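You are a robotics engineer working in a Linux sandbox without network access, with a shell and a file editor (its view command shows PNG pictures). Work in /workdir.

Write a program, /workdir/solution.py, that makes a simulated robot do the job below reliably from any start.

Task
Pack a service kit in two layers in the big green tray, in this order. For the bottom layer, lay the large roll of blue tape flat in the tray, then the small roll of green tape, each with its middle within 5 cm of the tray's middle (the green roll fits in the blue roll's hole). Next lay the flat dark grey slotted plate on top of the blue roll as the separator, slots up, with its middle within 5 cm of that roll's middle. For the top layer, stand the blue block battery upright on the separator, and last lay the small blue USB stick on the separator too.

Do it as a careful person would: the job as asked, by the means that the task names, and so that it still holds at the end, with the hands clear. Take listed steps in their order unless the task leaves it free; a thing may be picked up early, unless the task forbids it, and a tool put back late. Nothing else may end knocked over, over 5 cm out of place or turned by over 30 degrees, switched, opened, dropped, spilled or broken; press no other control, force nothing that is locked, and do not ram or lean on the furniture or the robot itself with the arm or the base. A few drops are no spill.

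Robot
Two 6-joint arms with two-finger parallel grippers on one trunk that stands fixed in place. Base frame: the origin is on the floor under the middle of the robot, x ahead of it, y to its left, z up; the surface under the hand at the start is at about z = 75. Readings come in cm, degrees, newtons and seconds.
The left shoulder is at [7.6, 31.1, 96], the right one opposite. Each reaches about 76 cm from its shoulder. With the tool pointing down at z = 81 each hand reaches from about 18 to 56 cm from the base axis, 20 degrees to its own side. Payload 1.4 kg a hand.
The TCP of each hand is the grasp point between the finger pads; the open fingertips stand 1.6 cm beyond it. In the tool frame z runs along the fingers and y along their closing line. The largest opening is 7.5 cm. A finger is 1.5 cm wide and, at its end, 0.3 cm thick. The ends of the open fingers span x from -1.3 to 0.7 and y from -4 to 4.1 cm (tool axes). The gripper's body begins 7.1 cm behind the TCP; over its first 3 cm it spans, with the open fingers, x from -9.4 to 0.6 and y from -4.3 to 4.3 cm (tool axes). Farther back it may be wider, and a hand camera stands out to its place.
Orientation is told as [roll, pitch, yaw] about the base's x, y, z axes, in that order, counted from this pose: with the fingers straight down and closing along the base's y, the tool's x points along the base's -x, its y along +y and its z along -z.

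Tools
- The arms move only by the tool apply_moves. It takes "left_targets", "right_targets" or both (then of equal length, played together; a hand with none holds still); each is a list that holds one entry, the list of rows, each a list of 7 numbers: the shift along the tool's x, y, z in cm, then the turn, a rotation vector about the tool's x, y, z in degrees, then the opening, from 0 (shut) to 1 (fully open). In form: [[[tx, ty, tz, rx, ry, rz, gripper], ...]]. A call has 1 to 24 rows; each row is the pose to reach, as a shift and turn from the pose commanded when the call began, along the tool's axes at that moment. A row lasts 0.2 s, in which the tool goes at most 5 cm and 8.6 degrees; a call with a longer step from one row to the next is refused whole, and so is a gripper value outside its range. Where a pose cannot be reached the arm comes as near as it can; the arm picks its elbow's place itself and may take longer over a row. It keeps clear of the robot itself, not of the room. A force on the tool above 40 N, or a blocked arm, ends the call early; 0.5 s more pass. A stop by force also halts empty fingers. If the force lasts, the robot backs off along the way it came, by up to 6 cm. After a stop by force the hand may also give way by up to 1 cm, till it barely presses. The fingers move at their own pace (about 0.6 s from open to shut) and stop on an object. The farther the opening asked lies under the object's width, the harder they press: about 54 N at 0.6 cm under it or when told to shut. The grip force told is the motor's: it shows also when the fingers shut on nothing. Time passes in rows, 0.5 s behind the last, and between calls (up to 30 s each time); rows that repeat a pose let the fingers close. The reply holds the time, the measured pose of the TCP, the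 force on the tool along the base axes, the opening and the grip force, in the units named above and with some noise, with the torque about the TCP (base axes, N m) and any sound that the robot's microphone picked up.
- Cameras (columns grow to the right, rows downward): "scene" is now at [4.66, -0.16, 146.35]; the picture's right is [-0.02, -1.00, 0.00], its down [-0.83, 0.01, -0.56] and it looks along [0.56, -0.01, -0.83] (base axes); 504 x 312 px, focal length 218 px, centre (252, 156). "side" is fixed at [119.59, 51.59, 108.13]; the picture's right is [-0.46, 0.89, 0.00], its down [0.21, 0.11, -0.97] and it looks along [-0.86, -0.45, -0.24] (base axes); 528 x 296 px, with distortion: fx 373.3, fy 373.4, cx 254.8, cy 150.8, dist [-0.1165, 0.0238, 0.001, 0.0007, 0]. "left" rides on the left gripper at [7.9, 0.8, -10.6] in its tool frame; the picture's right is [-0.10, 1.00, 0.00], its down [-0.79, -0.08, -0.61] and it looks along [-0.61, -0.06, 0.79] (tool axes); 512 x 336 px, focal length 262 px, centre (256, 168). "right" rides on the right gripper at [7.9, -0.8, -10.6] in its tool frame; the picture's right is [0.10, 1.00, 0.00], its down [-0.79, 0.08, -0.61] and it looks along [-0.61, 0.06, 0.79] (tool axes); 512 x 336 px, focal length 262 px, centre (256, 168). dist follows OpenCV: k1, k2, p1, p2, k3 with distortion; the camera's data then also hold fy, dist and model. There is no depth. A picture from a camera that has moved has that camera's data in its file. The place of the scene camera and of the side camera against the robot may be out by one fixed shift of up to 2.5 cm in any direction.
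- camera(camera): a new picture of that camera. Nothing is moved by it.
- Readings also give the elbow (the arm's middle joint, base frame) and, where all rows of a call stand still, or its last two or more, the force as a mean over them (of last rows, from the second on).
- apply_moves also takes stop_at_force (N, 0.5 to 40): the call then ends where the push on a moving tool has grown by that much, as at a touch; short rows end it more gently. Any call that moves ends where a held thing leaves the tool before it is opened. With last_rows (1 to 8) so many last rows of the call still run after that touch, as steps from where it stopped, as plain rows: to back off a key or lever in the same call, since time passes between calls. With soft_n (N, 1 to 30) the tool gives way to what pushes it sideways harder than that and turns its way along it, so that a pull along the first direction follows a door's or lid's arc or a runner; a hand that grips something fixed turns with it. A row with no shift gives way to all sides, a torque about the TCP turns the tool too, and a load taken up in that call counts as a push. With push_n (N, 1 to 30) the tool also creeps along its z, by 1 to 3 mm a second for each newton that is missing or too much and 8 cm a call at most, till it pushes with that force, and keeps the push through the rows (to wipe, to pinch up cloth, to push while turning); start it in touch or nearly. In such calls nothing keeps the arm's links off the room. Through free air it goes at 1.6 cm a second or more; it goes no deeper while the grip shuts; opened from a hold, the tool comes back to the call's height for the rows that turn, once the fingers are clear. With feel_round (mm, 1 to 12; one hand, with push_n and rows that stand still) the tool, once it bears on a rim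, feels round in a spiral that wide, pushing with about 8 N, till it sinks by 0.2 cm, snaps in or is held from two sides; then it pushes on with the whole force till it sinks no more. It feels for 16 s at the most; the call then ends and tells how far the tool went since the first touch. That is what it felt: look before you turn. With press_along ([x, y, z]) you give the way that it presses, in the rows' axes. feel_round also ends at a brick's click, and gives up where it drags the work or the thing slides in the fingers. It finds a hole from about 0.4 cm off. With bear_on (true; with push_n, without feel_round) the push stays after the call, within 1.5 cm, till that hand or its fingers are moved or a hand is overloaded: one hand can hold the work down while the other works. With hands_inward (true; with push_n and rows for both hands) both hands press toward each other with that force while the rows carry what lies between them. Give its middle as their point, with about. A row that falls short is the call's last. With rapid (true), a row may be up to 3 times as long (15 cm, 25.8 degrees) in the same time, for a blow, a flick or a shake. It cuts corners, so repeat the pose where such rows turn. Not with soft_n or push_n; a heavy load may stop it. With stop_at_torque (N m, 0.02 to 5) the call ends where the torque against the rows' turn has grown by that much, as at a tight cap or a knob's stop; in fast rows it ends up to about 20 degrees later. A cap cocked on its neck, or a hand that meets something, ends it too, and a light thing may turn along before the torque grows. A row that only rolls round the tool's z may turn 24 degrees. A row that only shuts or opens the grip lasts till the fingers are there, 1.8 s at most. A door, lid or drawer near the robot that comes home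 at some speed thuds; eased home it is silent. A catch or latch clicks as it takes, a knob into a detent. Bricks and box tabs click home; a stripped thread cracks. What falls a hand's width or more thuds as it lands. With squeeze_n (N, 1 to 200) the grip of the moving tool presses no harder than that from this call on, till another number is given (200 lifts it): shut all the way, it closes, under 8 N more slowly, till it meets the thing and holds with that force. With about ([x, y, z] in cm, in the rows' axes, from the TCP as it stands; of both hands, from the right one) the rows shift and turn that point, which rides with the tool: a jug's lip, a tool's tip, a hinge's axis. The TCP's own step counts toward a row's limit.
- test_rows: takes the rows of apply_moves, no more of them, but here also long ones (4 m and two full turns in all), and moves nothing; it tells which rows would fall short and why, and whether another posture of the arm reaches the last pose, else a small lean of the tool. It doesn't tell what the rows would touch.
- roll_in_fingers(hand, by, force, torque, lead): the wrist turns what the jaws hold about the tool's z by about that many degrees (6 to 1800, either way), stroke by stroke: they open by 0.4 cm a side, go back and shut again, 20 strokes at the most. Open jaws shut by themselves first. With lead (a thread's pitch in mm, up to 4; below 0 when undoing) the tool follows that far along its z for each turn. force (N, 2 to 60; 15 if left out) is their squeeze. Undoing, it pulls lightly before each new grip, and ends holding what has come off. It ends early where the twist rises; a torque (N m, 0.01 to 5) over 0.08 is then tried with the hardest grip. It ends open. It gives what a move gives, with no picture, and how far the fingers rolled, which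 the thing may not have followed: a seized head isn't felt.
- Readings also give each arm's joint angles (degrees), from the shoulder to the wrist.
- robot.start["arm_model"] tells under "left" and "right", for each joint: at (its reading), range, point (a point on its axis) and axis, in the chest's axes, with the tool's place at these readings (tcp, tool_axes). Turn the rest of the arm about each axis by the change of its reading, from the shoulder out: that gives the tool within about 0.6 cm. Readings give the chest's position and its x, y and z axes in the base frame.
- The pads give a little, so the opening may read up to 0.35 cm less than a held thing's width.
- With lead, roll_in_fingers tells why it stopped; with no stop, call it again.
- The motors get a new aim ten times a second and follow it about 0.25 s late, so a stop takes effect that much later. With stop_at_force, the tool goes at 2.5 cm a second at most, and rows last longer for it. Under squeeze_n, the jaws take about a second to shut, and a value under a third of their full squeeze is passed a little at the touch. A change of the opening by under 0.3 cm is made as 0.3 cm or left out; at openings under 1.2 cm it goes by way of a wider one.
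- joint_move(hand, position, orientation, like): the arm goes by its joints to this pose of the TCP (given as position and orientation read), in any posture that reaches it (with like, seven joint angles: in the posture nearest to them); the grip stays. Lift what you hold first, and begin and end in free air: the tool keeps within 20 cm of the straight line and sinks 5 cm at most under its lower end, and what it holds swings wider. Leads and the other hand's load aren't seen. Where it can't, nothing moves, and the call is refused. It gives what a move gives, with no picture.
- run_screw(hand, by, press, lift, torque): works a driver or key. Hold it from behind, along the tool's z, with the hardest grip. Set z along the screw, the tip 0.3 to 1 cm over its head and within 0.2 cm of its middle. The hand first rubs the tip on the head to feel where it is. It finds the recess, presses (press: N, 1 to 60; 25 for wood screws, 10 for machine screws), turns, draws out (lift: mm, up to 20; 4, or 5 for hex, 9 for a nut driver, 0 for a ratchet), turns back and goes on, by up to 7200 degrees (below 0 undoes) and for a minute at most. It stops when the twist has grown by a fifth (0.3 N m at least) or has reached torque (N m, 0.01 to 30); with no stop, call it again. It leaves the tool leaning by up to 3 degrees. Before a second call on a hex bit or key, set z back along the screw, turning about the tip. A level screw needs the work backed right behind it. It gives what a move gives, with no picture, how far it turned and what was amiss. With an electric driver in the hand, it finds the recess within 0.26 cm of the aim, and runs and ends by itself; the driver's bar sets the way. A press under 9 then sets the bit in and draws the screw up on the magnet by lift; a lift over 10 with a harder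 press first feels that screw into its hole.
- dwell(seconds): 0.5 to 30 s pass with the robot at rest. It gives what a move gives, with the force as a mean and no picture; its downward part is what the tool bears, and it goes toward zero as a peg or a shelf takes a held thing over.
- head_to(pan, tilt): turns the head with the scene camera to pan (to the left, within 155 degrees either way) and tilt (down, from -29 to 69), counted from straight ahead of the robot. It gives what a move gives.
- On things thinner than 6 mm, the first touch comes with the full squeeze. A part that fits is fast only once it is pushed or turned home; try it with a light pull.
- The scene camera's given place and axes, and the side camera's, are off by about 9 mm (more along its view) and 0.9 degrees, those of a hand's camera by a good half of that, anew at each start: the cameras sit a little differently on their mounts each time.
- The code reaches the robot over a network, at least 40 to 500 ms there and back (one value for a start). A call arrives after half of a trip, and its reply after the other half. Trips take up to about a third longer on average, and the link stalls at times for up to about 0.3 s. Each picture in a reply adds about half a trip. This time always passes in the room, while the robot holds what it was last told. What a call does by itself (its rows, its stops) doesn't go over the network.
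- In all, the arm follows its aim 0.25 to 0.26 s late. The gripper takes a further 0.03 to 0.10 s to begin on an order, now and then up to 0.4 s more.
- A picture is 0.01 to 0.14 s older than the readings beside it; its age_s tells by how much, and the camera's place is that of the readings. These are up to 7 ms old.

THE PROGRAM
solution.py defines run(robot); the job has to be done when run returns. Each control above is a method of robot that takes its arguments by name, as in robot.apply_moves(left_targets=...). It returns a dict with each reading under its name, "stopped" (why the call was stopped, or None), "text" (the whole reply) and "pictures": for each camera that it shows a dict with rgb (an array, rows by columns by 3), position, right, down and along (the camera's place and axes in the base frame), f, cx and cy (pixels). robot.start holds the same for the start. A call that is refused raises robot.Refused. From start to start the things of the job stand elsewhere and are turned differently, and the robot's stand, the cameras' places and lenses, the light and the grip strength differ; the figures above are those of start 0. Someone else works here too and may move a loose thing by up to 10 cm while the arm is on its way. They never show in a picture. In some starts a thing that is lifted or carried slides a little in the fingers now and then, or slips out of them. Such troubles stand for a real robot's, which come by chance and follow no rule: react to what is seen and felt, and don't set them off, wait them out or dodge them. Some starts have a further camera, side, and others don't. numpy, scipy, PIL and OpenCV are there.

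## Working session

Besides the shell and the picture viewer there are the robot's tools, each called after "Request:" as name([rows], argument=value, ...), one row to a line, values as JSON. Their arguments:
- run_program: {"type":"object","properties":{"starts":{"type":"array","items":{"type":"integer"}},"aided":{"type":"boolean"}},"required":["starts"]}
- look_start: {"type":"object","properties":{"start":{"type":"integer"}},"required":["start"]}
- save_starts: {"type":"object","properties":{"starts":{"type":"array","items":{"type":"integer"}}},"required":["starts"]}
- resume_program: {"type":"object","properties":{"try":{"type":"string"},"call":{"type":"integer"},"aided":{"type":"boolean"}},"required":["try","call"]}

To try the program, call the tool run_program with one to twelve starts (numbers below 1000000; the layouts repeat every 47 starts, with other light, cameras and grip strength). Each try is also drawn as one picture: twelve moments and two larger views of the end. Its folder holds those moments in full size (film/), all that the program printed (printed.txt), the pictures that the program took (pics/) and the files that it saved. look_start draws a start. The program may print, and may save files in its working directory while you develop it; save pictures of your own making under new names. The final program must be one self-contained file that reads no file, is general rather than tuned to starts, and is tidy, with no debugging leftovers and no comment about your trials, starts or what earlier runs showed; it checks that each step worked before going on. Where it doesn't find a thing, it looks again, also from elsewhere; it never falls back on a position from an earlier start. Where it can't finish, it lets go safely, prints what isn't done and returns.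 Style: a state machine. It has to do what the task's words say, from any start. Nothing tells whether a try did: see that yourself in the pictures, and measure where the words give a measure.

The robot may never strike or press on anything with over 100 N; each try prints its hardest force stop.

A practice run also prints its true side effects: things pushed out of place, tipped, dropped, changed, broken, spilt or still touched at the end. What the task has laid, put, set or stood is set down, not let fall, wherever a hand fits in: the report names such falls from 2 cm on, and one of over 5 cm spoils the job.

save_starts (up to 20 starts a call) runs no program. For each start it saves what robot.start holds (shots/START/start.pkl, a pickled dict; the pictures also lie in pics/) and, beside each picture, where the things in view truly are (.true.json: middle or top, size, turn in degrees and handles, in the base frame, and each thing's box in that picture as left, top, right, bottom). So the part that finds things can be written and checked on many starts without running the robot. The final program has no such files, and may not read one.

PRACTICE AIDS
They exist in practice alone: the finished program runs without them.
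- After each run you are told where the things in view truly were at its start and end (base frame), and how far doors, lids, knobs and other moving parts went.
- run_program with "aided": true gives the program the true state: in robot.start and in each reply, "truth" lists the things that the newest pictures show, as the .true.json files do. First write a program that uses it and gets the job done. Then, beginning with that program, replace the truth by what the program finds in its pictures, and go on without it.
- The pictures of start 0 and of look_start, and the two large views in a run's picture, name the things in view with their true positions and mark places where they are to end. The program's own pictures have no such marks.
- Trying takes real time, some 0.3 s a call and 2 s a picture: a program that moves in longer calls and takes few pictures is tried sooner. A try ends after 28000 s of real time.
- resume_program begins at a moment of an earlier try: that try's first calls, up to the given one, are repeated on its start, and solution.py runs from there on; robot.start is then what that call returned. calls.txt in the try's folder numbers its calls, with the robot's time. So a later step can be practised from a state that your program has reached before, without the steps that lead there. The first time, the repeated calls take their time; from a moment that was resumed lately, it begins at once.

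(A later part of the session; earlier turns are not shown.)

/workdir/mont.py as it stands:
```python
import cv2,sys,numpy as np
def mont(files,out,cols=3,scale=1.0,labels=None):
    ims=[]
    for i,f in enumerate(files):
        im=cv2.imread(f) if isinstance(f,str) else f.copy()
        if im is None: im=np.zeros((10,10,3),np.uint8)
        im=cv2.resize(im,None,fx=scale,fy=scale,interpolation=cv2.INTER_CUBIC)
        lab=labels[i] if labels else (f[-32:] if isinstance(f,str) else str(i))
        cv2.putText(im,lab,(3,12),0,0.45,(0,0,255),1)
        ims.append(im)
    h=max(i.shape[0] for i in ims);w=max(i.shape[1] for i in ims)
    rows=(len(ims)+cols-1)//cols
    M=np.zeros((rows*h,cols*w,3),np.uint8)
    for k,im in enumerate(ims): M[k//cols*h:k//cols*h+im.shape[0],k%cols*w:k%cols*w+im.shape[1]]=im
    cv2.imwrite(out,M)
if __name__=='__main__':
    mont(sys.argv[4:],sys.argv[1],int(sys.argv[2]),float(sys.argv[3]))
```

View /workdir/v/a.png

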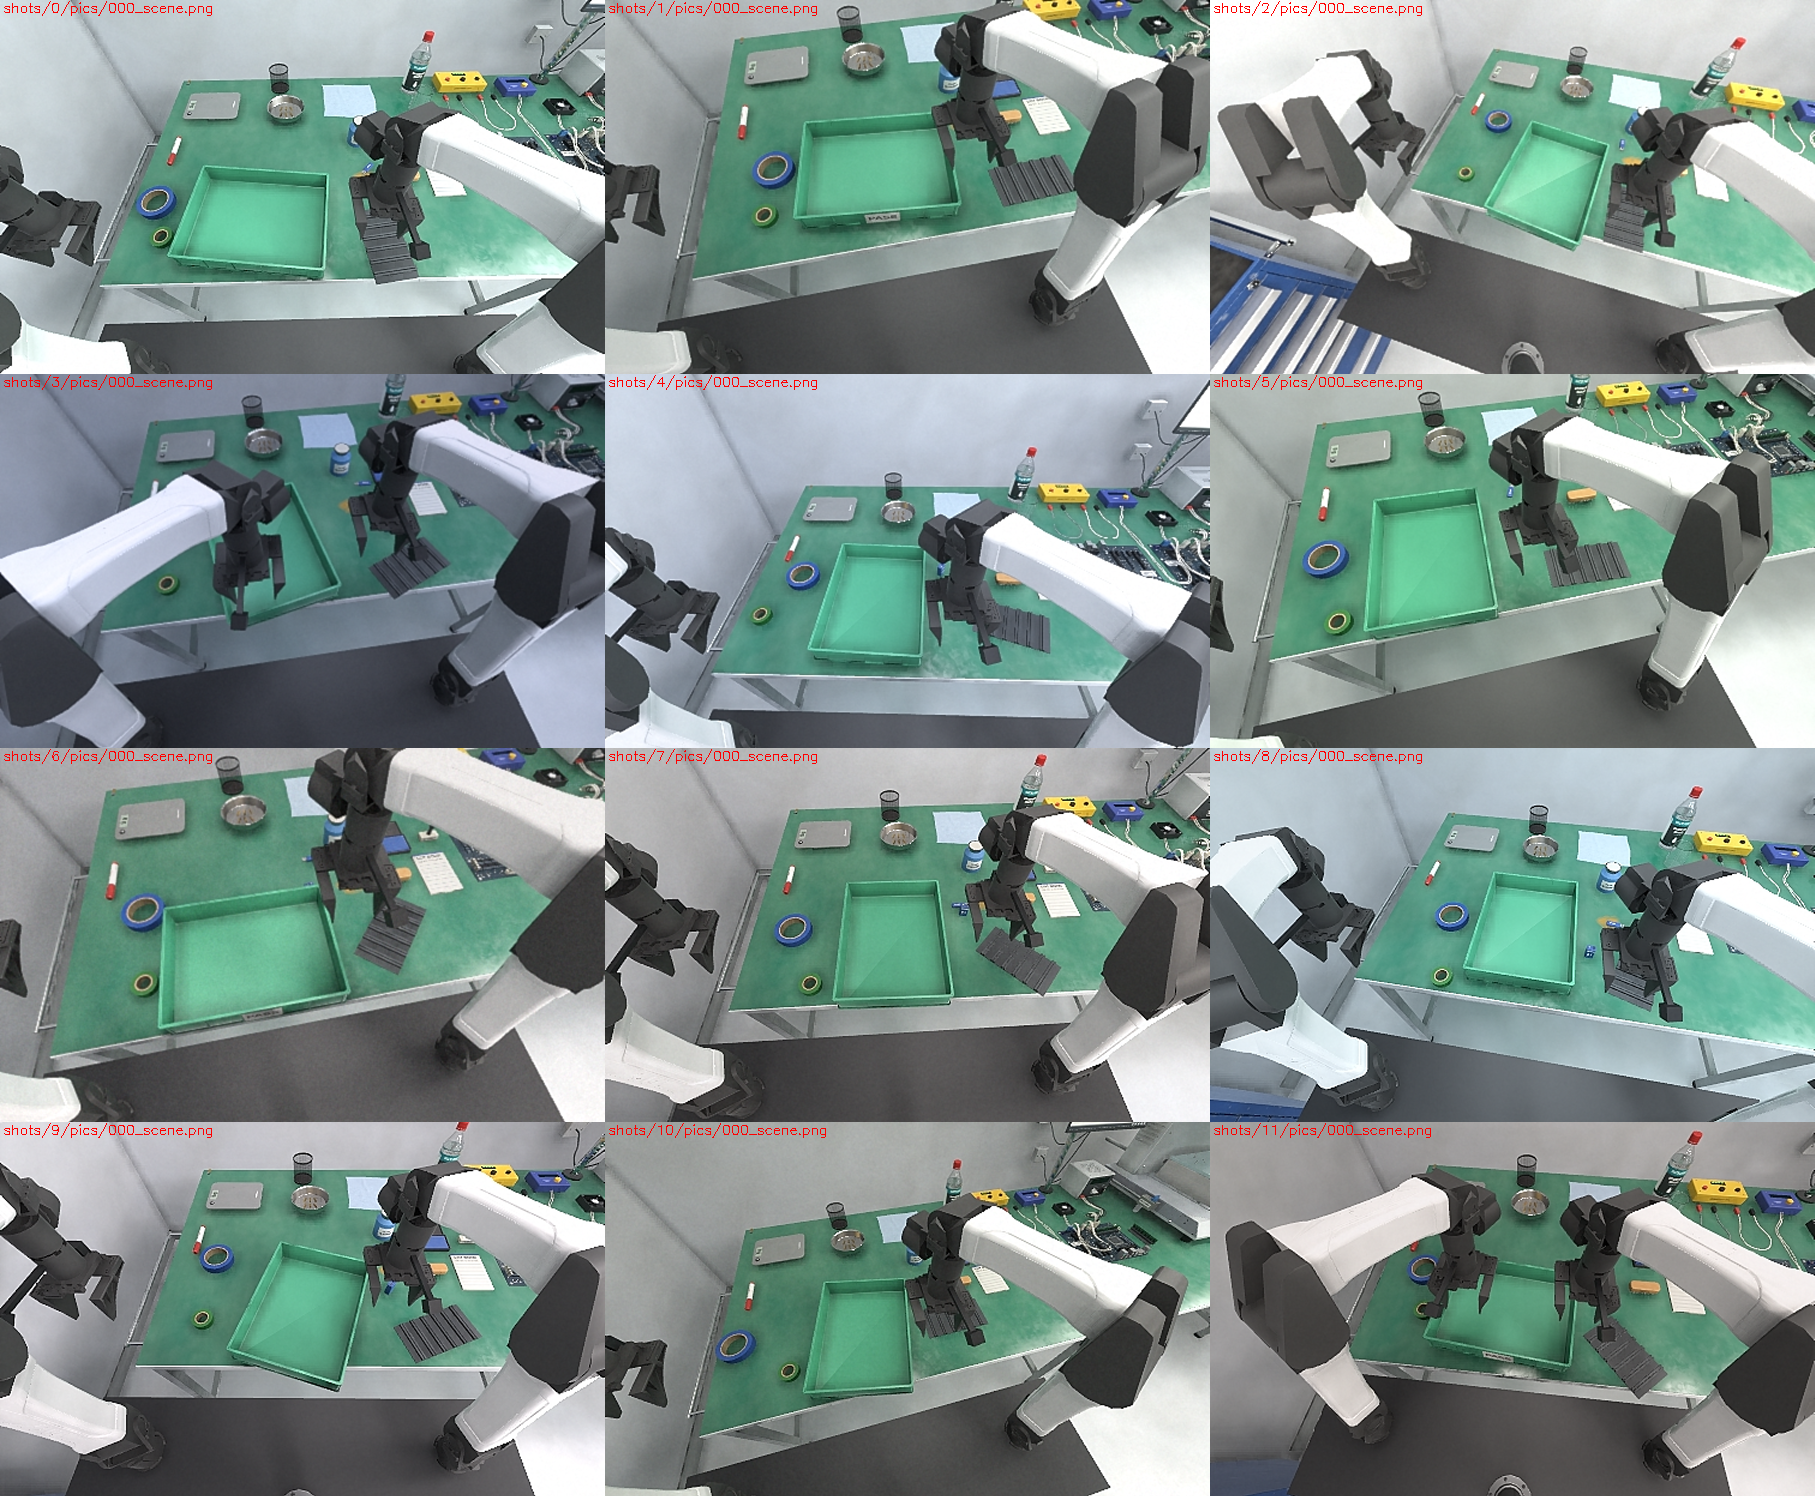

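```bash
cd /workdir; python3 mont.py v/a.png 3 1.25 shots/{0,1,2,3,4,5,6,7,8,11,12,13}/pics/000_right.png; python3 mont.py v/b.png 3 1.25 shots/{0,1,2,3,4,5,6,7,8,11,12,13}/pics/000_side.png
```

```text
(no output)
```

View /workdir/v/a.png

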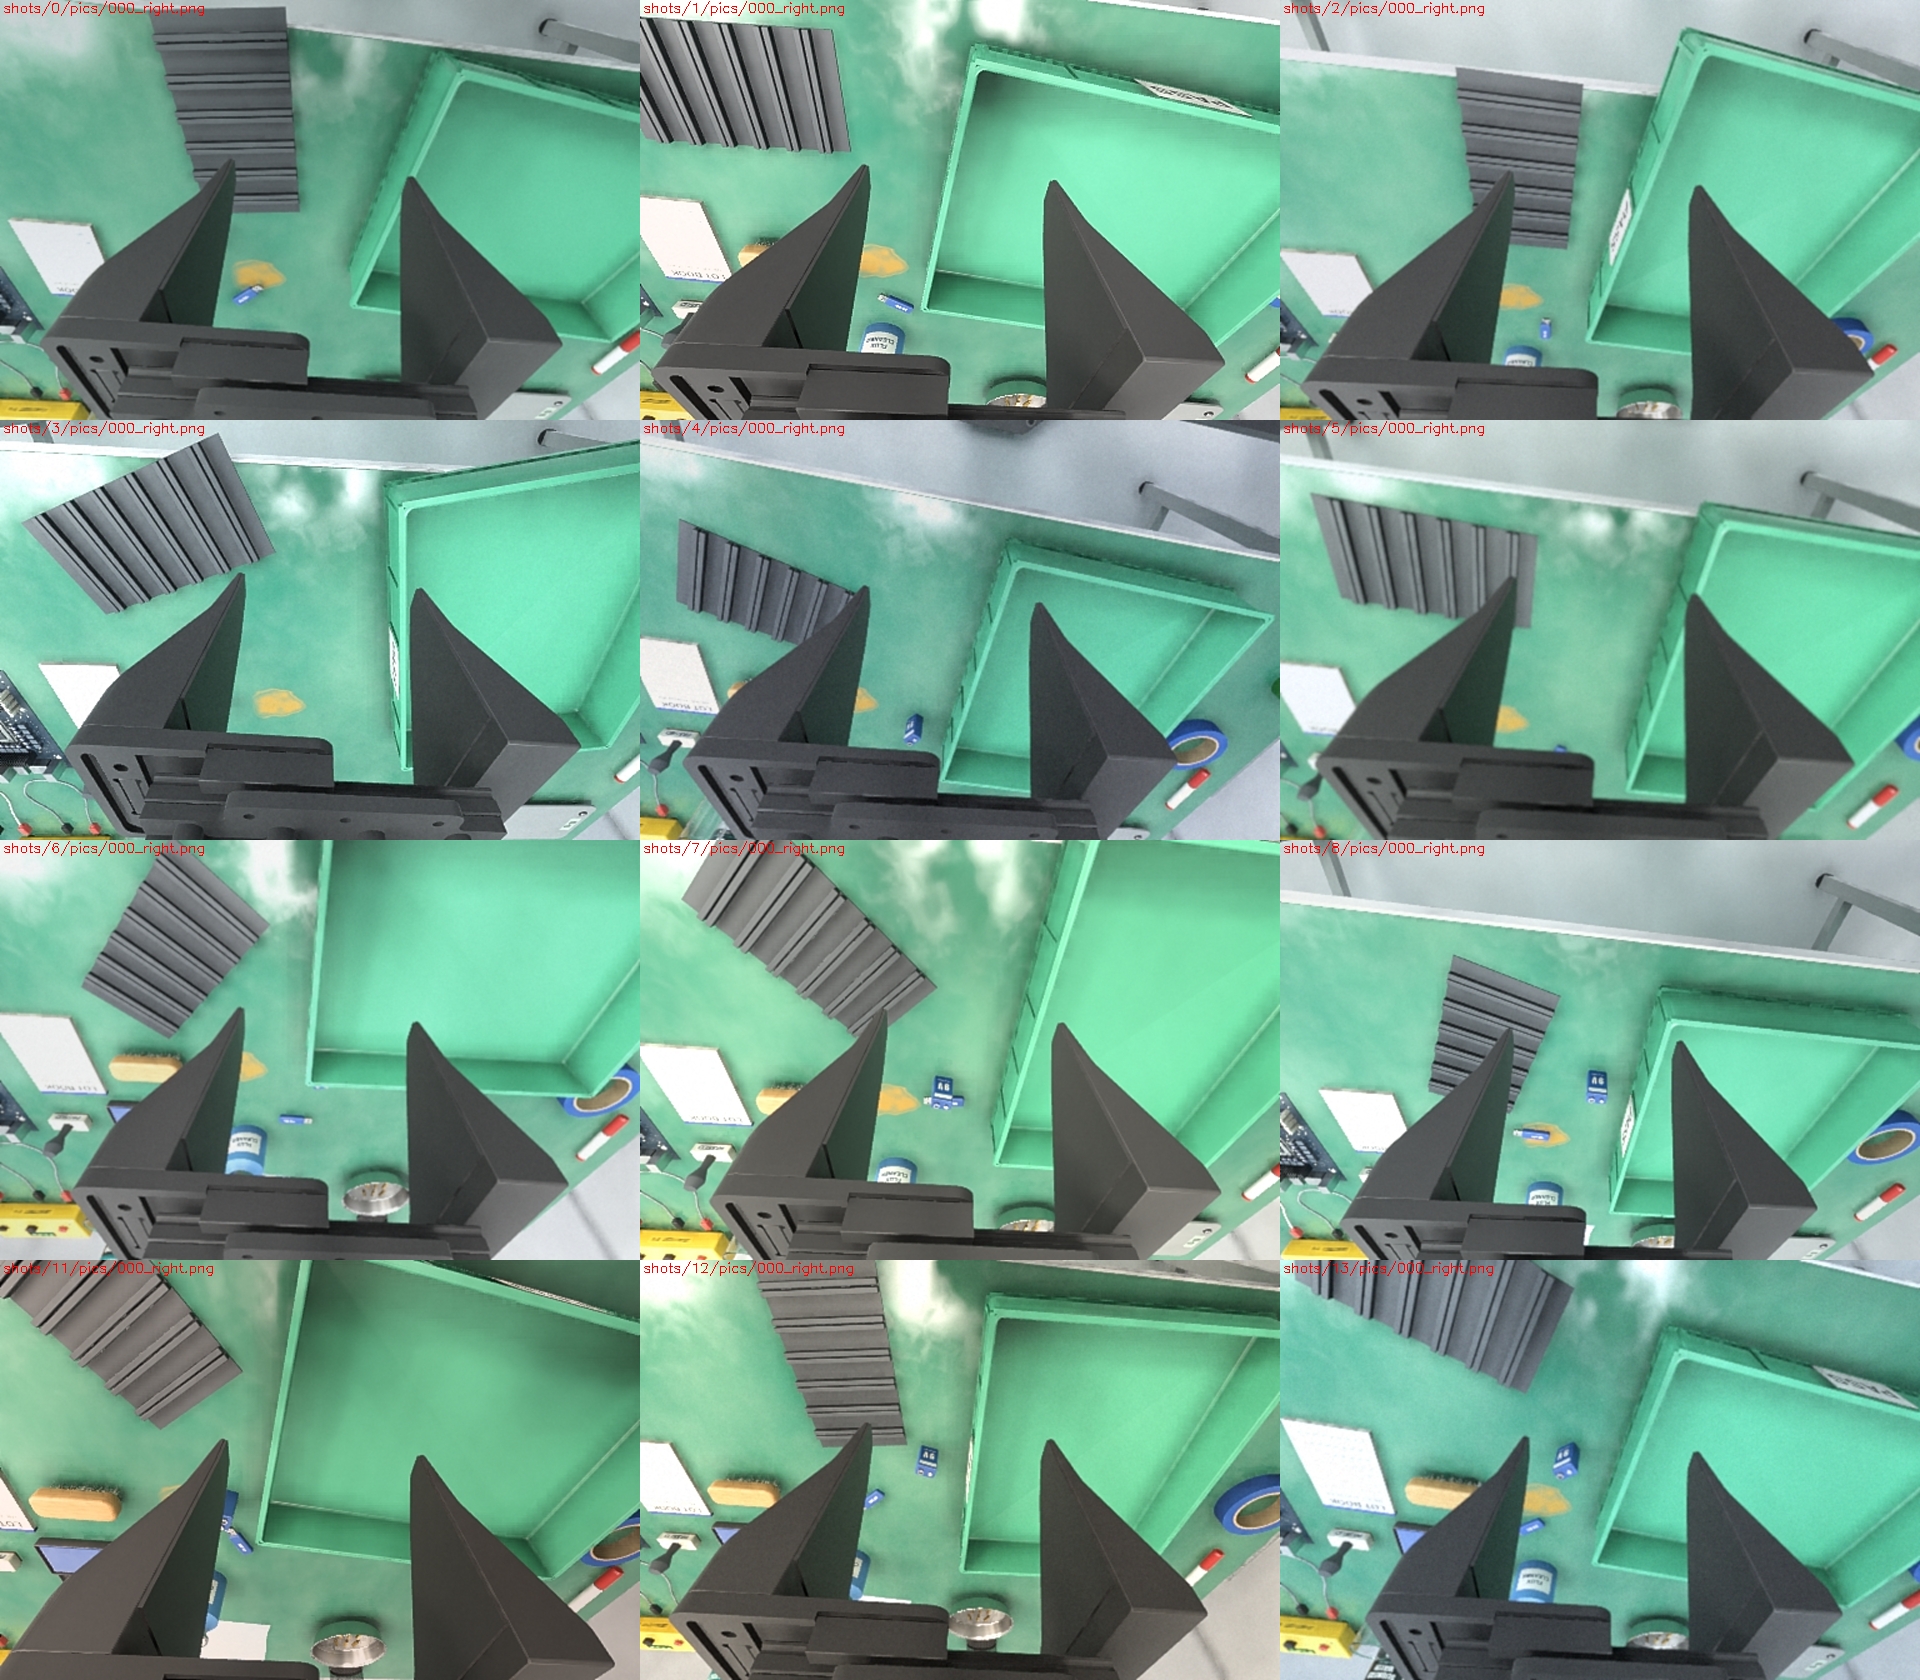

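View /workdir/v/b.png

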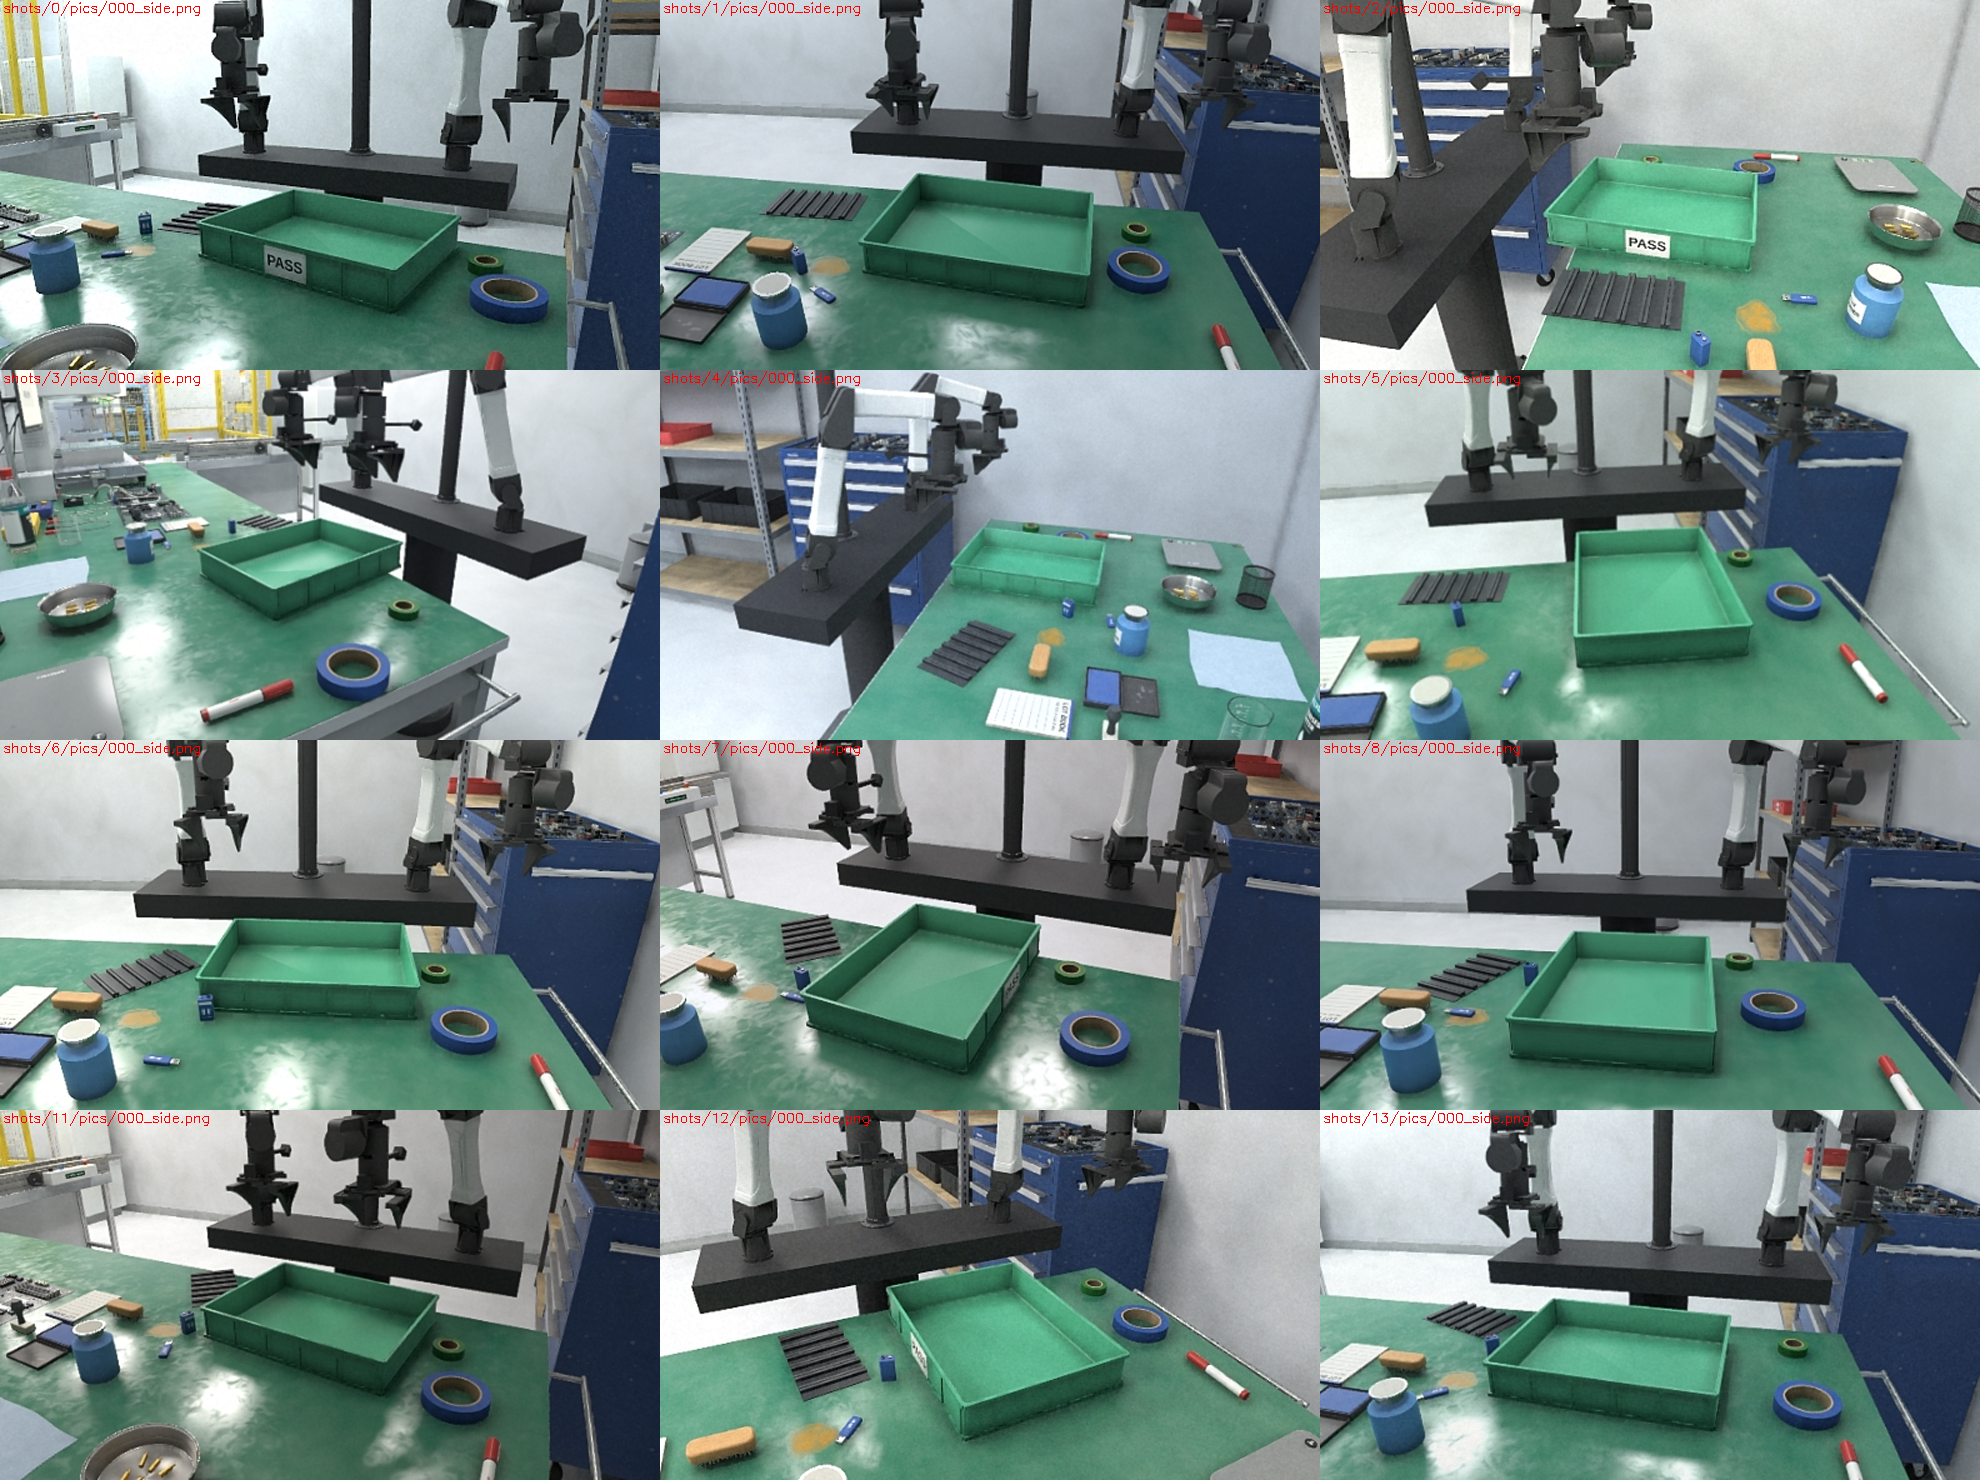

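Request:
save_starts(starts=[20,21,22,23,24,25,26,27,28,29,30,31,32,33,34,35])

```text
shots/20: start.pkl, pics/000_scene.true.json, pics/000_right.true.json, pics/000_left.true.json, pics/000_side.true.json
shots/21: start.pkl, pics/000_scene.true.json, pics/000_right.true.json, pics/000_left.true.json, pics/000_side.true.json
shots/22: start.pkl, pics/000_scene.true.json, pics/000_right.true.json, pics/000_left.true.json, pics/000_side.true.json
shots/23: start.pkl, pics/000_scene.true.json, pics/000_right.true.json, pics/000_left.true.json, pics/000_side.true.json
shots/24: start.pkl, pics/000_scene.true.json, pics/000_right.true.json, pics/000_left.true.json, pics/000_side.true.json
shots/25: start.pkl, pics/000_scene.true.json, pics/000_right.true.json, pics/000_left.true.json, pics/000_side.true.json
shots/26: start.pkl, pics/000_scene.true.json, pics/000_right.true.json, pics/000_left.true.json, pics/000_side.true.json
shots/27: start.pkl, pics/000_scene.true.json, pics/000_right.true.json, pics/000_left.true.json, pics/000_side.true.json
shots/28: start.pkl, pics/000_scene.true.json, pics/000_right.true.json, pics/000_left.true.json, pics/000_side.true.json
shots/29: start.pkl, pics/000_scene.true.json, pics/000_right.true.json, pics/000_left.true.json, pics/000_side.true.json
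shots/30: start.pkl, pics/000_scene.true.json, pics/000_right.true.json, pics/000_left.true.json, pics/000_side.true.json
shots/31: start.pkl, pics/000_scene.true.json, pics/000_right.true.json, pics/000_left.true.json, pics/000_side.true.json
shots/32: start.pkl, pics/000_scene.true.json, pics/000_right.true.json, pics/000_left.true.json, pics/000_side.true.json
shots/33: start.pkl, pics/000_scene.true.json, pics/000_right.true.json, pics/000_left.true.json, pics/000_side.true.json
shots/34: start.pkl, pics/000_scene.true.json, pics/000_right.true.json, pics/000_left.true.json, pics/000_side.true.json
shots/35: start.pkl, pics/000_scene.true.json, pics/000_right.true.json, pics/000_left.true.json, pics/000_side.true.json
```

```bash
cd /workdir; cat > tab2.py <<'E'
import json,glob,pickle,sys,os,numpy as np
for s in sorted(int(x) for x in os.listdir('shots')):
    d=pickle.load(open(f'shots/{s}/start.pkl','rb'))
    t={th['name']:th for th in json.load(open(f'shots/{s}/pics/000_scene.true.json'))['things']}
    o=f'{s:2d} {"S" if "side" in d["pictures"] else "-"}'
    for n,b in (('pass tray',-30),('masking tape',30),('insulating tape',30),('memory tray',-30),('block battery',-30),('usb stick',-30)):
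        c=t[n]['centre']; o+=f' | {c[0]:3.0f},{c[1]:3.0f} {t[n]["yaw"]%180:3.0f} r{np.hypot(c[0]-6,c[1]-b):2.0f}'
    print(o, t['pass tray']['foot_top_z'][0], {tuple(th['size']) for th in t.values()}-{(11.2,11.2,2.5),(39.2,29.2),(6.2,6.2,1.9),(12,22.5,1),(2.6,1.8,4.8),(5.8,1.8,.9),(40,30,7),(9.5,3.6,3.4)} or '')
E
python3 tab2.py
```

```text
 0 S |  45, 14  84 r59 |  52, 48  11 r49 |  40, 42  95 r37 |  38,-22  97 r33 |  53,-27 144 r47 |  65,-22 137 r60 75.0 
 1 S |  48, -2  85 r51 |  54, 27  92 r48 |  40, 29  29 r34 |  38,-44   3 r35 |  63,-35  49 r57 |  69,-28  62 r63 75.0 
 2 S |  48,  4 172 r54 |  72, 30  65 r66 |  43, 34  29 r38 |  43,-23  88 r37 |  57,-35 127 r51 |  74,-21 179 r68 75.0 
 3 S |  50,  5  12 r56 |  64, 45 104 r60 |  43, 34  26 r38 |  40,-38  23 r35 |  54,-35  87 r48 |  75,-32  87 r69 75.0 
 4 S |  51, 12 177 r62 |  61, 39  88 r56 |  45, 48   2 r43 |  44,-30 163 r38 |  64,-10 145 r61 |  74,-10  97 r71 75.0 
 5 S |  51, 10 178 r61 |  58, 40  52 r53 |  38, 35  84 r32 |  41,-32 176 r35 |  55,-28  23 r49 |  74,-17 159 r69 75.0 
 6 S |  37,  5  90 r47 |  56, 33  96 r50 |  35, 31 114 r29 |  39,-32  50 r33 |  55,-13 103 r52 |  68,-16  87 r63 75.0 
 7 S |  46,  1 179 r50 |  52, 32  44 r46 |  33, 24 142 r28 |  38,-37 135 r33 |  56,-23  80 r51 |  60,-23  92 r54 75.0 
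 8 S |  57,  7 179 r63 |  59, 33   1 r53 |  36, 30  51 r30 |  48,-28  72 r42 |  51,-13  86 r48 |  65,-22  85 r60 75.0 
 9 S |  44, -1 163 r48 |  65, 30  96 r59 |  41, 30 135 r35 |  38,-40  21 r33 |  52,-28 138 r47 |  70,-28  59 r65 75.0 
10 S |  46,  2 169 r52 |  53, 44  49 r49 |  40, 27 112 r34 |  46,-31   1 r40 |  55,-26 116 r49 |  63,-26 119 r57 75.0 
11 S |  42,  6  84 r50 |  55, 36 166 r49 |  40, 32   2 r34 |  32,-30 130 r26 |  54,-20 164 r49 |  62,-19  28 r58 75.0 
12 S |  45, 10   1 r56 |  51, 41 109 r46 |  33, 42  84 r30 |  35,-21  97 r30 |  46,-11  75 r45 |  57,-20 138 r52 75.0 
13 S |  46, -1  86 r49 |  54, 33  72 r48 |  33, 33  16 r27 |  30,-42 161 r27 |  46,-28 131 r40 |  62,-32 131 r56 75.0 
14 S |  53,  2  16 r57 |  63, 30   1 r57 |  35, 41  34 r31 |  36,-44 143 r34 |  44,-24 135 r38 |  64,-32  12 r58 75.0 
15 S |  43, 12   3 r56 |  59, 48  62 r56 |  35, 41 131 r31 |  39,-39 174 r34 |  66,-11  45 r63 |  61,-16  10 r57 75.0 
16 S |  44,  6 179 r52 |  64, 31 109 r58 |  31, 38   9 r26 |  41,-37 136 r35 |  51,-18  40 r47 |  66,-13   1 r63 75.0 
17 S |  52,  8   3 r60 |  58, 40 126 r53 |  42, 34  61 r36 |  37,-37 152 r32 |  51,-18 130 r47 |  68,-20 133 r63 75.0 
18 S |  44,  8  99 r54 |  53, 50 168 r51 |  26, 50  86 r29 |  30,-36 152 r25 |  45,-23  93 r39 |  64,-22   1 r58 75.0 
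19 S |  57, 10 168 r65 |  56, 42  96 r52 |  39, 46 144 r37 |  41,-31 132 r35 |  55,-12   6 r52 |  71,-14 134 r67 75.0 
20 S |  46, 11   3 r57 |  53, 49  61 r50 |  40, 36  77 r35 |  47,-23  11 r42 |  61,-12  91 r58 |  61,-19  94 r56 75.0 
21 S |  47,  0 171 r51 |  56, 35  55 r50 |  36, 29  46 r30 |  36,-38  10 r31 |  53,-23 118 r48 |  70,-25  96 r64 75.0 
22 S |  38, 11  96 r52 |  55, 44  73 r51 |  28, 50  23 r30 |  32,-30  98 r26 |  56,-13  44 r53 |  55,-24  29 r50 75.0 
23 S |  47, 10  90 r57 |  57, 38  90 r51 |  42, 50  69 r41 |  44,-28  94 r38 |  55,-17  34 r50 |  68, -7 150 r66 75.0 
24 S |  41,  1  81 r46 |  50, 38 104 r45 |  29, 41  50 r26 |  30,-36 171 r25 |  57,-26 151 r52 |  65,-28  79 r59 75.0 
25 S |  34, 17  92 r54 |  61, 34 156 r55 |  25, 49  42 r27 |  35,-29  84 r29 |  58,-20 178 r53 |  52,-24 128 r46 75.0 
26 S |  49, -2  10 r52 |  62, 27 150 r56 |  39, 34  48 r33 |  34,-33 175 r28 |  57,-33  19 r51 |  64,-25 141 r58 75.0 
27 S |  51,  3 174 r55 |  48, 41  67 r44 |  34, 35 107 r28 |  38,-38 169 r33 |  36,-22  70 r31 |  52,-18 171 r48 75.0 
28 S |  46, -4   1 r48 |  58, 30  27 r52 |  37, 32  27 r31 |  41,-45  44 r38 |  54,-23  63 r48 |  62,-24  37 r56 75.0 
29 S |  47,  2  14 r52 |  56, 35 160 r50 |  36, 32  97 r30 |  40,-37 167 r35 |  52,-33 149 r46 |  70,-25 136 r64 75.0 
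30 S |  46,  8 172 r55 |  57, 34   3 r51 |  31, 42  11 r28 |  40,-35  77 r35 |  53,-12   9 r50 |  66,-26  53 r60 75.0 
31 S |  37,  0  90 r43 |  50, 32 168 r44 |  36, 36 167 r31 |  32,-40 106 r28 |  49,-40  47 r44 |  44,-26  89 r39 75.0 
32 S |  42, 10   1 r54 |  54, 44 136 r50 |  37, 40   1 r32 |  36,-44  13 r33 |  45,-18  92 r41 |  71,-10  45 r68 75.0 
33 S |  42,  5  90 r50 |  55, 37 109 r49 |  40, 33 107 r35 |  36,-35 150 r31 |  55,-18  54 r50 |  66,-17  85 r61 75.0 
34 S |  45, 11  20 r57 |  56, 42  64 r51 |  34, 43 125 r30 |  39,-31  25 r33 |  53,-21  93 r48 |  64,-14  47 r60 75.0 
35 S |  51,  7   2 r58 |  55, 39  12 r50 |  41, 44 150 r38 |  38,-36 136 r33 |  52,-16 150 r48 |  64,-19 108 r59 75.0 
```

```bash
cd /workdir; mkdir -p src; cat > src/kin0.py <<'E'
import numpy as np, pickle
from scipy.spatial.transform import Rotation as Rot
DOWN = np.diag([-1.0, 1.0, -1.0])
def rot(axis, deg):
    return Rot.from_rotvec(np.radians(deg) * np.asarray(axis, float)).as_matrix()
def pose(R, p):
    T = np.eye(4); T[:3, :3] = R; T[:3, 3] = p; return T
def tool_pose(r, side):
    return pose(Rot.from_euler('xyz', r[side + '_orientation'], degrees=True).as_matrix() @ DOWN, r[side + '_position'])
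def aim(heading, lean, roll=0):
    return rot([0,0,1], heading) @ rot([0,1,0], -lean) @ DOWN @ rot([0,0,1], roll)
LIM = np.array([[-148,173],[-88,118],[2,175],[-88,88],[2,178],[-118,118]])
def ik(T, side):
    s = 1 if side == 'right' else -1
    x, y, z = T[:3, :3].T
    w5 = T[:3, 3] - 16.64 * z - 4.40 * x - [6, -30 * s, 96]
    a = np.arctan2(w5[1], w5[0]); e = np.array([np.cos(a), np.sin(a), 0]); n = np.array([-e[1], e[0], 0])
    tot = np.arctan2(z @ e, z[2]) % (2 * np.pi)
    r = w5 @ e - 2.0 - 7.39 * np.sin(tot); h = w5[2] - 7.39 * np.cos(tot)
    c = (r * r + h * h - 26.4 ** 2 - 25.22 ** 2) / (2 * 26.4 * 25.22)
    if abs(c) > 1: return None
    b = np.arccos(c)
    q2 = np.arctan2(r, h) - np.arctan2(25.22 * np.sin(b), 26.4 + 25.22 * c)
    q3 = b + np.radians(13.76)
    ax5 = -np.cos(tot) * e + np.sin(tot) * np.array([0, 0, 1])
    q5 = np.pi / 2 - s * np.arcsin(z @ n)
    q6 = s * np.arctan2(ax5 @ y, -ax5 @ x)
    return np.degrees([s * a, q2, q3, tot - q2 - q3, q5, q6])
E
cat > t1.py <<'E'
import sys; sys.path.insert(0,'src')
from kin0 import *
np.set_printoptions(precision=2,suppress=True)
for s in (0,3,4,10):
    d=pickle.load(open(f'shots/{s}/start.pkl','rb'))
    for side in ('left','right'):
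        T=tool_pose(d,side); print(ik(T,side), d[side+'_joint angles'])
        p=d['pictures'][side]; C=pose(np.array([p['right'],p['down'],p['along']]).T,p['position'])
        M=np.linalg.inv(T)@C; print('   ',M[:3,3],Rot.from_matrix(M[:3,:3]).as_euler('xyz',degrees=True))
E
python3 t1.py
cat src/kin0.py > solution.py; cat >> solution.py <<'E'
import time
np.set_printoptions(precision=2,suppress=True,linewidth=200)
class X:
    def __init__(s, robot):
        s.robot=robot; s.r=robot.start; s.log=[]
    def move(s, side, T, g=1, hold=1, step=4.0, **kw):
        T0=tool_pose(s.r,side); D=np.linalg.inv(T0)@T
        rv=Rot.from_matrix(D[:3,:3]).as_rotvec(degrees=True)
        n=int(max(1,np.ceil(np.linalg.norm(D[:3,3])/step),np.ceil(np.linalg.norm(rv)/8)))
        rows=[[*(D[:3,3]*k/n),*(rv*k/n),g] for k in range(1,n+1)]
        rows+=[rows[-1]]*hold
        rows=[[float(v) for v in r] for r in rows[:24]]
        s.r=s.robot.apply_moves(**{side+'_targets':[rows]},**kw)
        T1=tool_pose(s.r,side)
        print(side,'t',s.r['time'],'goal',T[:3,3],'err',T1[:3,3]-T[:3,3],Rot.from_matrix(T1[:3,:3]@T[:3,:3].T).as_rotvec(degrees=True),'F',s.r[side+'_wrist_force'],s.r['stopped'],'q',s.r[side+'_joint angles'],ik(T1,side),list(s.r['pictures']))
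    def pic(s,cam):
        r=s.robot.camera(camera=cam); s.log.append((cam,r,{k:v for k,v in s.r.items() if k!='pictures'})); return r
def run(robot):
    x=X(robot)
    print(robot.start['truth'])
    tr={t['name']:t for t in (robot.start['truth'] if isinstance(robot.start['truth'],list) else robot.start['truth']['things'])}
    x.move('right',pose(aim(-35,0),[28,-46,98]))
    print(x.r['text'])
    r=robot.head_to(pan=0,tilt=55); print(r['text'],list(r['pictures']))
    r=x.pic('scene'); print(r['text'],r.keys())
    c=np.array(tr['memory tray']['centre']); h=tr['memory tray']['yaw']
    h=(h+90)%180-90
    for dz in (16,9,4):
        x.move('right',pose(aim(h,0),c+[0,0,dz])); x.move('right',pose(aim(h,0),c+[0,0,dz])); x.pic('right')
    x.pic('side')
    x.move('right',pose(aim(h,0),c+[0,0,4]),g=0.65,hold=3); x.pic('right')
    x.move('right',pose(aim(h,0),c+[0,0,14]),g=0,hold=3); x.pic('right')
    c=np.array(tr['block battery']['centre'])
    for d in ([-6,0,14],[-2,0,7]):
        x.move('right',pose(aim(0,20),c+d)); x.move('right',pose(aim(0,20),c+d)); x.pic('right')
    c=np.array(tr['usb stick']['centre'])
    for d in ([-6,0,12],[-2,0,9]):
        x.move('right',pose(aim(5,35),c+d)); x.move('right',pose(aim(5,35),c+d)); x.pic('right')
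    x.pic('side'); x.pic('scene')
    x.move('right',pose(aim(0,0),[35,-30,98]))
    for nm in ('insulating tape','masking tape'):
        c=np.array(tr[nm]['centre'])
        for d in ([-2,0,14],[-1,0,6]):
            x.move('left',pose(aim(10,10),c+d)); x.move('left',pose(aim(10,10),c+d)); x.pic('left')
    x.move('left',pose(aim(-60,0),[50,35,92]),g=0); x.pic('side'); x.pic('left')
    x.move('left',pose(aim(20,0),[50,35,92]),g=0.3); x.pic('side'); x.pic('left')
    print(robot.test_rows(left_targets=[[[-30,0,0,0,0,0,1]]]))
    pickle.dump(x.log,open('log.pkl','wb'))
E
```

```text
[-34.84   4.77 100.8   74.08  90.49 -34.74] [-34.9, 4.7, 0.0, 100.9, 74.1, 90.5, -34.7]
    [  7.89   0.74 -10.6 ] [-37.84   0.04  95.59]
[28.54 11.05 93.25 75.5  89.65 28.54] [28.5, 11.1, 0.0, 93.2, 75.5, 89.6, 28.5]
    [  8.    -0.72 -10.64] [-37.81   0.04  84.45]
[43.6  15.65 87.37 76.62 90.34 43.29] [43.6, 15.6, 0.0, 87.5, 76.6, 90.3, 43.3]
    [  7.91   0.84 -10.59] [-37.8   -0.07  95.52]
[16.06 13.12 90.7  75.98 89.64 16.06] [16.1, 13.1, 0.0, 90.7, 75.9, 89.6, 16.0]
    [  8.09  -0.79 -10.66] [-37.8   -0.08  84.31]
[-36.72   4.7  101.08  73.94  90.54 -36.52] [-36.8, 4.7, 0.0, 101.1, 73.9, 90.5, -36.5]
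    [  8.04   0.78 -10.62] [-37.71   0.    95.58]
[41.44 11.68 83.91 84.   89.7  42.04] [41.4, 11.7, 0.0, 83.9, 84.0, 89.7, 42.0]
    [  7.84  -0.89 -10.68] [-37.68   0.05  84.39]
[-28.73   5.53  91.97  82.03  90.43 -28.63] [-28.7, 5.5, 0.0, 92.0, 82.0, 90.5, -28.6]
    [  7.89   0.72 -10.59] [-37.76   0.04  95.55]
[25.78  7.43 86.08 86.44 89.69 25.78] [25.8, 7.5, 0.0, 86.0, 86.5, 89.7, 25.8]
    [  7.95  -0.66 -10.68] [-37.78   0.01  84.41]
```

Request:
run_program(starts=[0], aided=true)

```text
start 0: the program ran to its end; ended at 50 s after 51 calls; force stops 0; side effects: none; picture: runs/003_start0/film.png
truly, at the start (base frame, cm): masking tape middle [52.3, 47.5, 76.2], turned -169.0 degrees; pass crate top [45.0, 14.5, 75.4], turned 84.0 degrees; insulating tape middle [40.3, 42.5, 75.9], turned -85.0 degrees; memory tray middle [37.6, -22.4, 75.5], turned 97.0 degrees; block battery middle [52.6, -27.1, 77.4], turned 144.0 degrees; usb stick middle [65.0, -21.8, 75.4], turned 137.0 degrees; pass tray middle [45.0, 14.5, 78.5], turned 84.0 degrees; bench brush middle [60.0, -33.0, 76.7], turned -90.0 degrees
truly, at the end (base frame, cm): masking tape middle [52.3, 47.5, 76.2], turned -169.0 degrees; pass crate top [45.0, 14.5, 75.4], turned 84.0 degrees; insulating tape middle [40.3, 42.5, 75.9], turned -85.0 degrees; memory tray middle [37.6, -22.4, 75.5], turned 97.0 degrees; block battery middle [52.6, -27.1, 77.4], turned 144.0 degrees; usb stick middle [65.0, -21.8, 75.4], turned 137.0 degrees; pass tray middle [45.0, 14.5, 78.5], turned 84.0 degrees; bench brush middle [60.0, -33.0, 76.7], turned -90.0 degrees; marker pen middle [75.0, 48.0, 75.9], turned 180.0 degrees; lot book middle [60.5, -47.0, 75.3], turned -90.0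 degrees
truly, parts that move: parts scale tare button slides from 0 (shut) to 2 (open) mm: -0 at the start, -0 to -0 on the way, -0 at the end
  51.68  47.1   71.49  88.21 -10.9 ] []
left t 41.7 goal [51.3 47.5 82.2] err [-0.11  0.25  0.26] [ 0.21 -0.06 -0.07] F [1.0, -0.7, 1.4] None q [-21.1, 55.5, 0.0, 57.5, 57.0, 88.2, -11.0] [-21.05  55.5   57.52  57.03  88.25 -10.98] []
left t 42.8 goal [51.3 47.5 82.2] err [-0.04  0.1  -0.08] [ 0.11 -0.08 -0.08] F [-0.8, 0.3, 1.5] None q [-20.9, 55.7, 0.0, 57.9, 56.5, 88.2, -10.8] [-20.9   55.74  57.86  56.46  88.18 -10.83] []
left t 45.7 goal [50. 35. 92.] err [-0.13 -0.24 -1.57] [-1.03  1.37  0.3 ] F [0.4, -0.3, -1.5] None q [-1.6, 47.5, 0.0, 54.9, 79.1, 89.0, -61.3] [ -1.55  47.52  54.78  79.09  89.01 -61.27] []
left t 49.0 goal [50. 35. 92.] err [ 0.07 -0.19  0.51] [ 0.2  -0.88 -1.2 ] F [4.8, -1.1, 0.9] None q [-7.3, 55.0, 0.0, 36.1, 87.9, 90.1, 11.5] [-7.33 55.06 36.14 87.9  90.08 11.47] []
{'stopped': None, 'text': 'left hand would fall short: row 1 (row 1: joint 4 at its end (1 is at the shoulder); short by 30.1 cm and 0.0 degrees; no clear posture reaches the last pose from here)', 'left hand would fall short': 'row 1 (row 1: joint 4 at its end (1 is at the shoulder); short by 30.1 cm and 0.0 degrees; no clear posture reaches the last pose from here)', 'truth': [{'name': 'masking tape', 'centre': [52.3, 47.5, 76.2], 'size': [11.2, 11.2, 2.5], 'yaw': -169.0, 'tilt': 0, 'foot_top_z': [75.0, 77.5]}, {'name': 'pass crate', 'top': [45.0, 14.5, 75.4], 'size': [39.2, 29.2], 'yaw': 84.0}, {'name': 'insulating tape', 'centre': [40.3, 42.5, 75.9], 'size': [6.2, 6.2, 1.9], 'yaw': -85.0, 'tilt': 0, 'foot_top_z': [75.0, 76.9]}, {'name': 'memory tray', 'centre': [37.6, -22.4, 75.5], 'size': [12.0, 22.5, 1.0], 'yaw': 97.0, 'tilt': 0, 'foot_top_z':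 [75.0, 76.0]}, {'name': 'block battery', 'centre': [52.6, -27.1, 77.4], 'size': [2.6, 1.8, 4.8], 'yaw': 144.0, 'tilt': 0, 'foot_top_z': [75.0, 79.8]}, {'name': 'usb stick', 'centre': [65.0, -21.8, 75.4], 'size': [5.8, 1.8, 0.9], 'yaw': 137.0, 'tilt': 0, 'foot_top_z': [75.0, 75.9]}, {'name': 'pass tray', 'centre': [45.0, 14.5, 78.5], 'size': [40.0, 30.0, 7.0], 'yaw': 84.0, 'tilt': 0, 'foot_top_z': [75.0, 82.0]}, {'name': 'bench brush', 'centre': [60.0, -33.0, 76.7], 'size': [9.5, 3.6, 3.4], 'yaw': -90.0, 'tilt': 0, 'foot_top_z': [75.0, 78.4]}, {'name': 'marker pen', 'centre': [75.0, 48.0, 75.9], 'size': [13.5, 2.0, 1.8], 'yaw': 180.0, 'tilt': 0, 'foot_top_z': [75.0, 76.8]}, {'name': 'lot book', 'centre': [60.5, -47.0, 75.3], 'size': [10.0, 15.0, 0.7], 'yaw': -90.0, 'tilt': 0, 'foot_top_z': [75.0, 75.7]}], 'pictures': {}}
```

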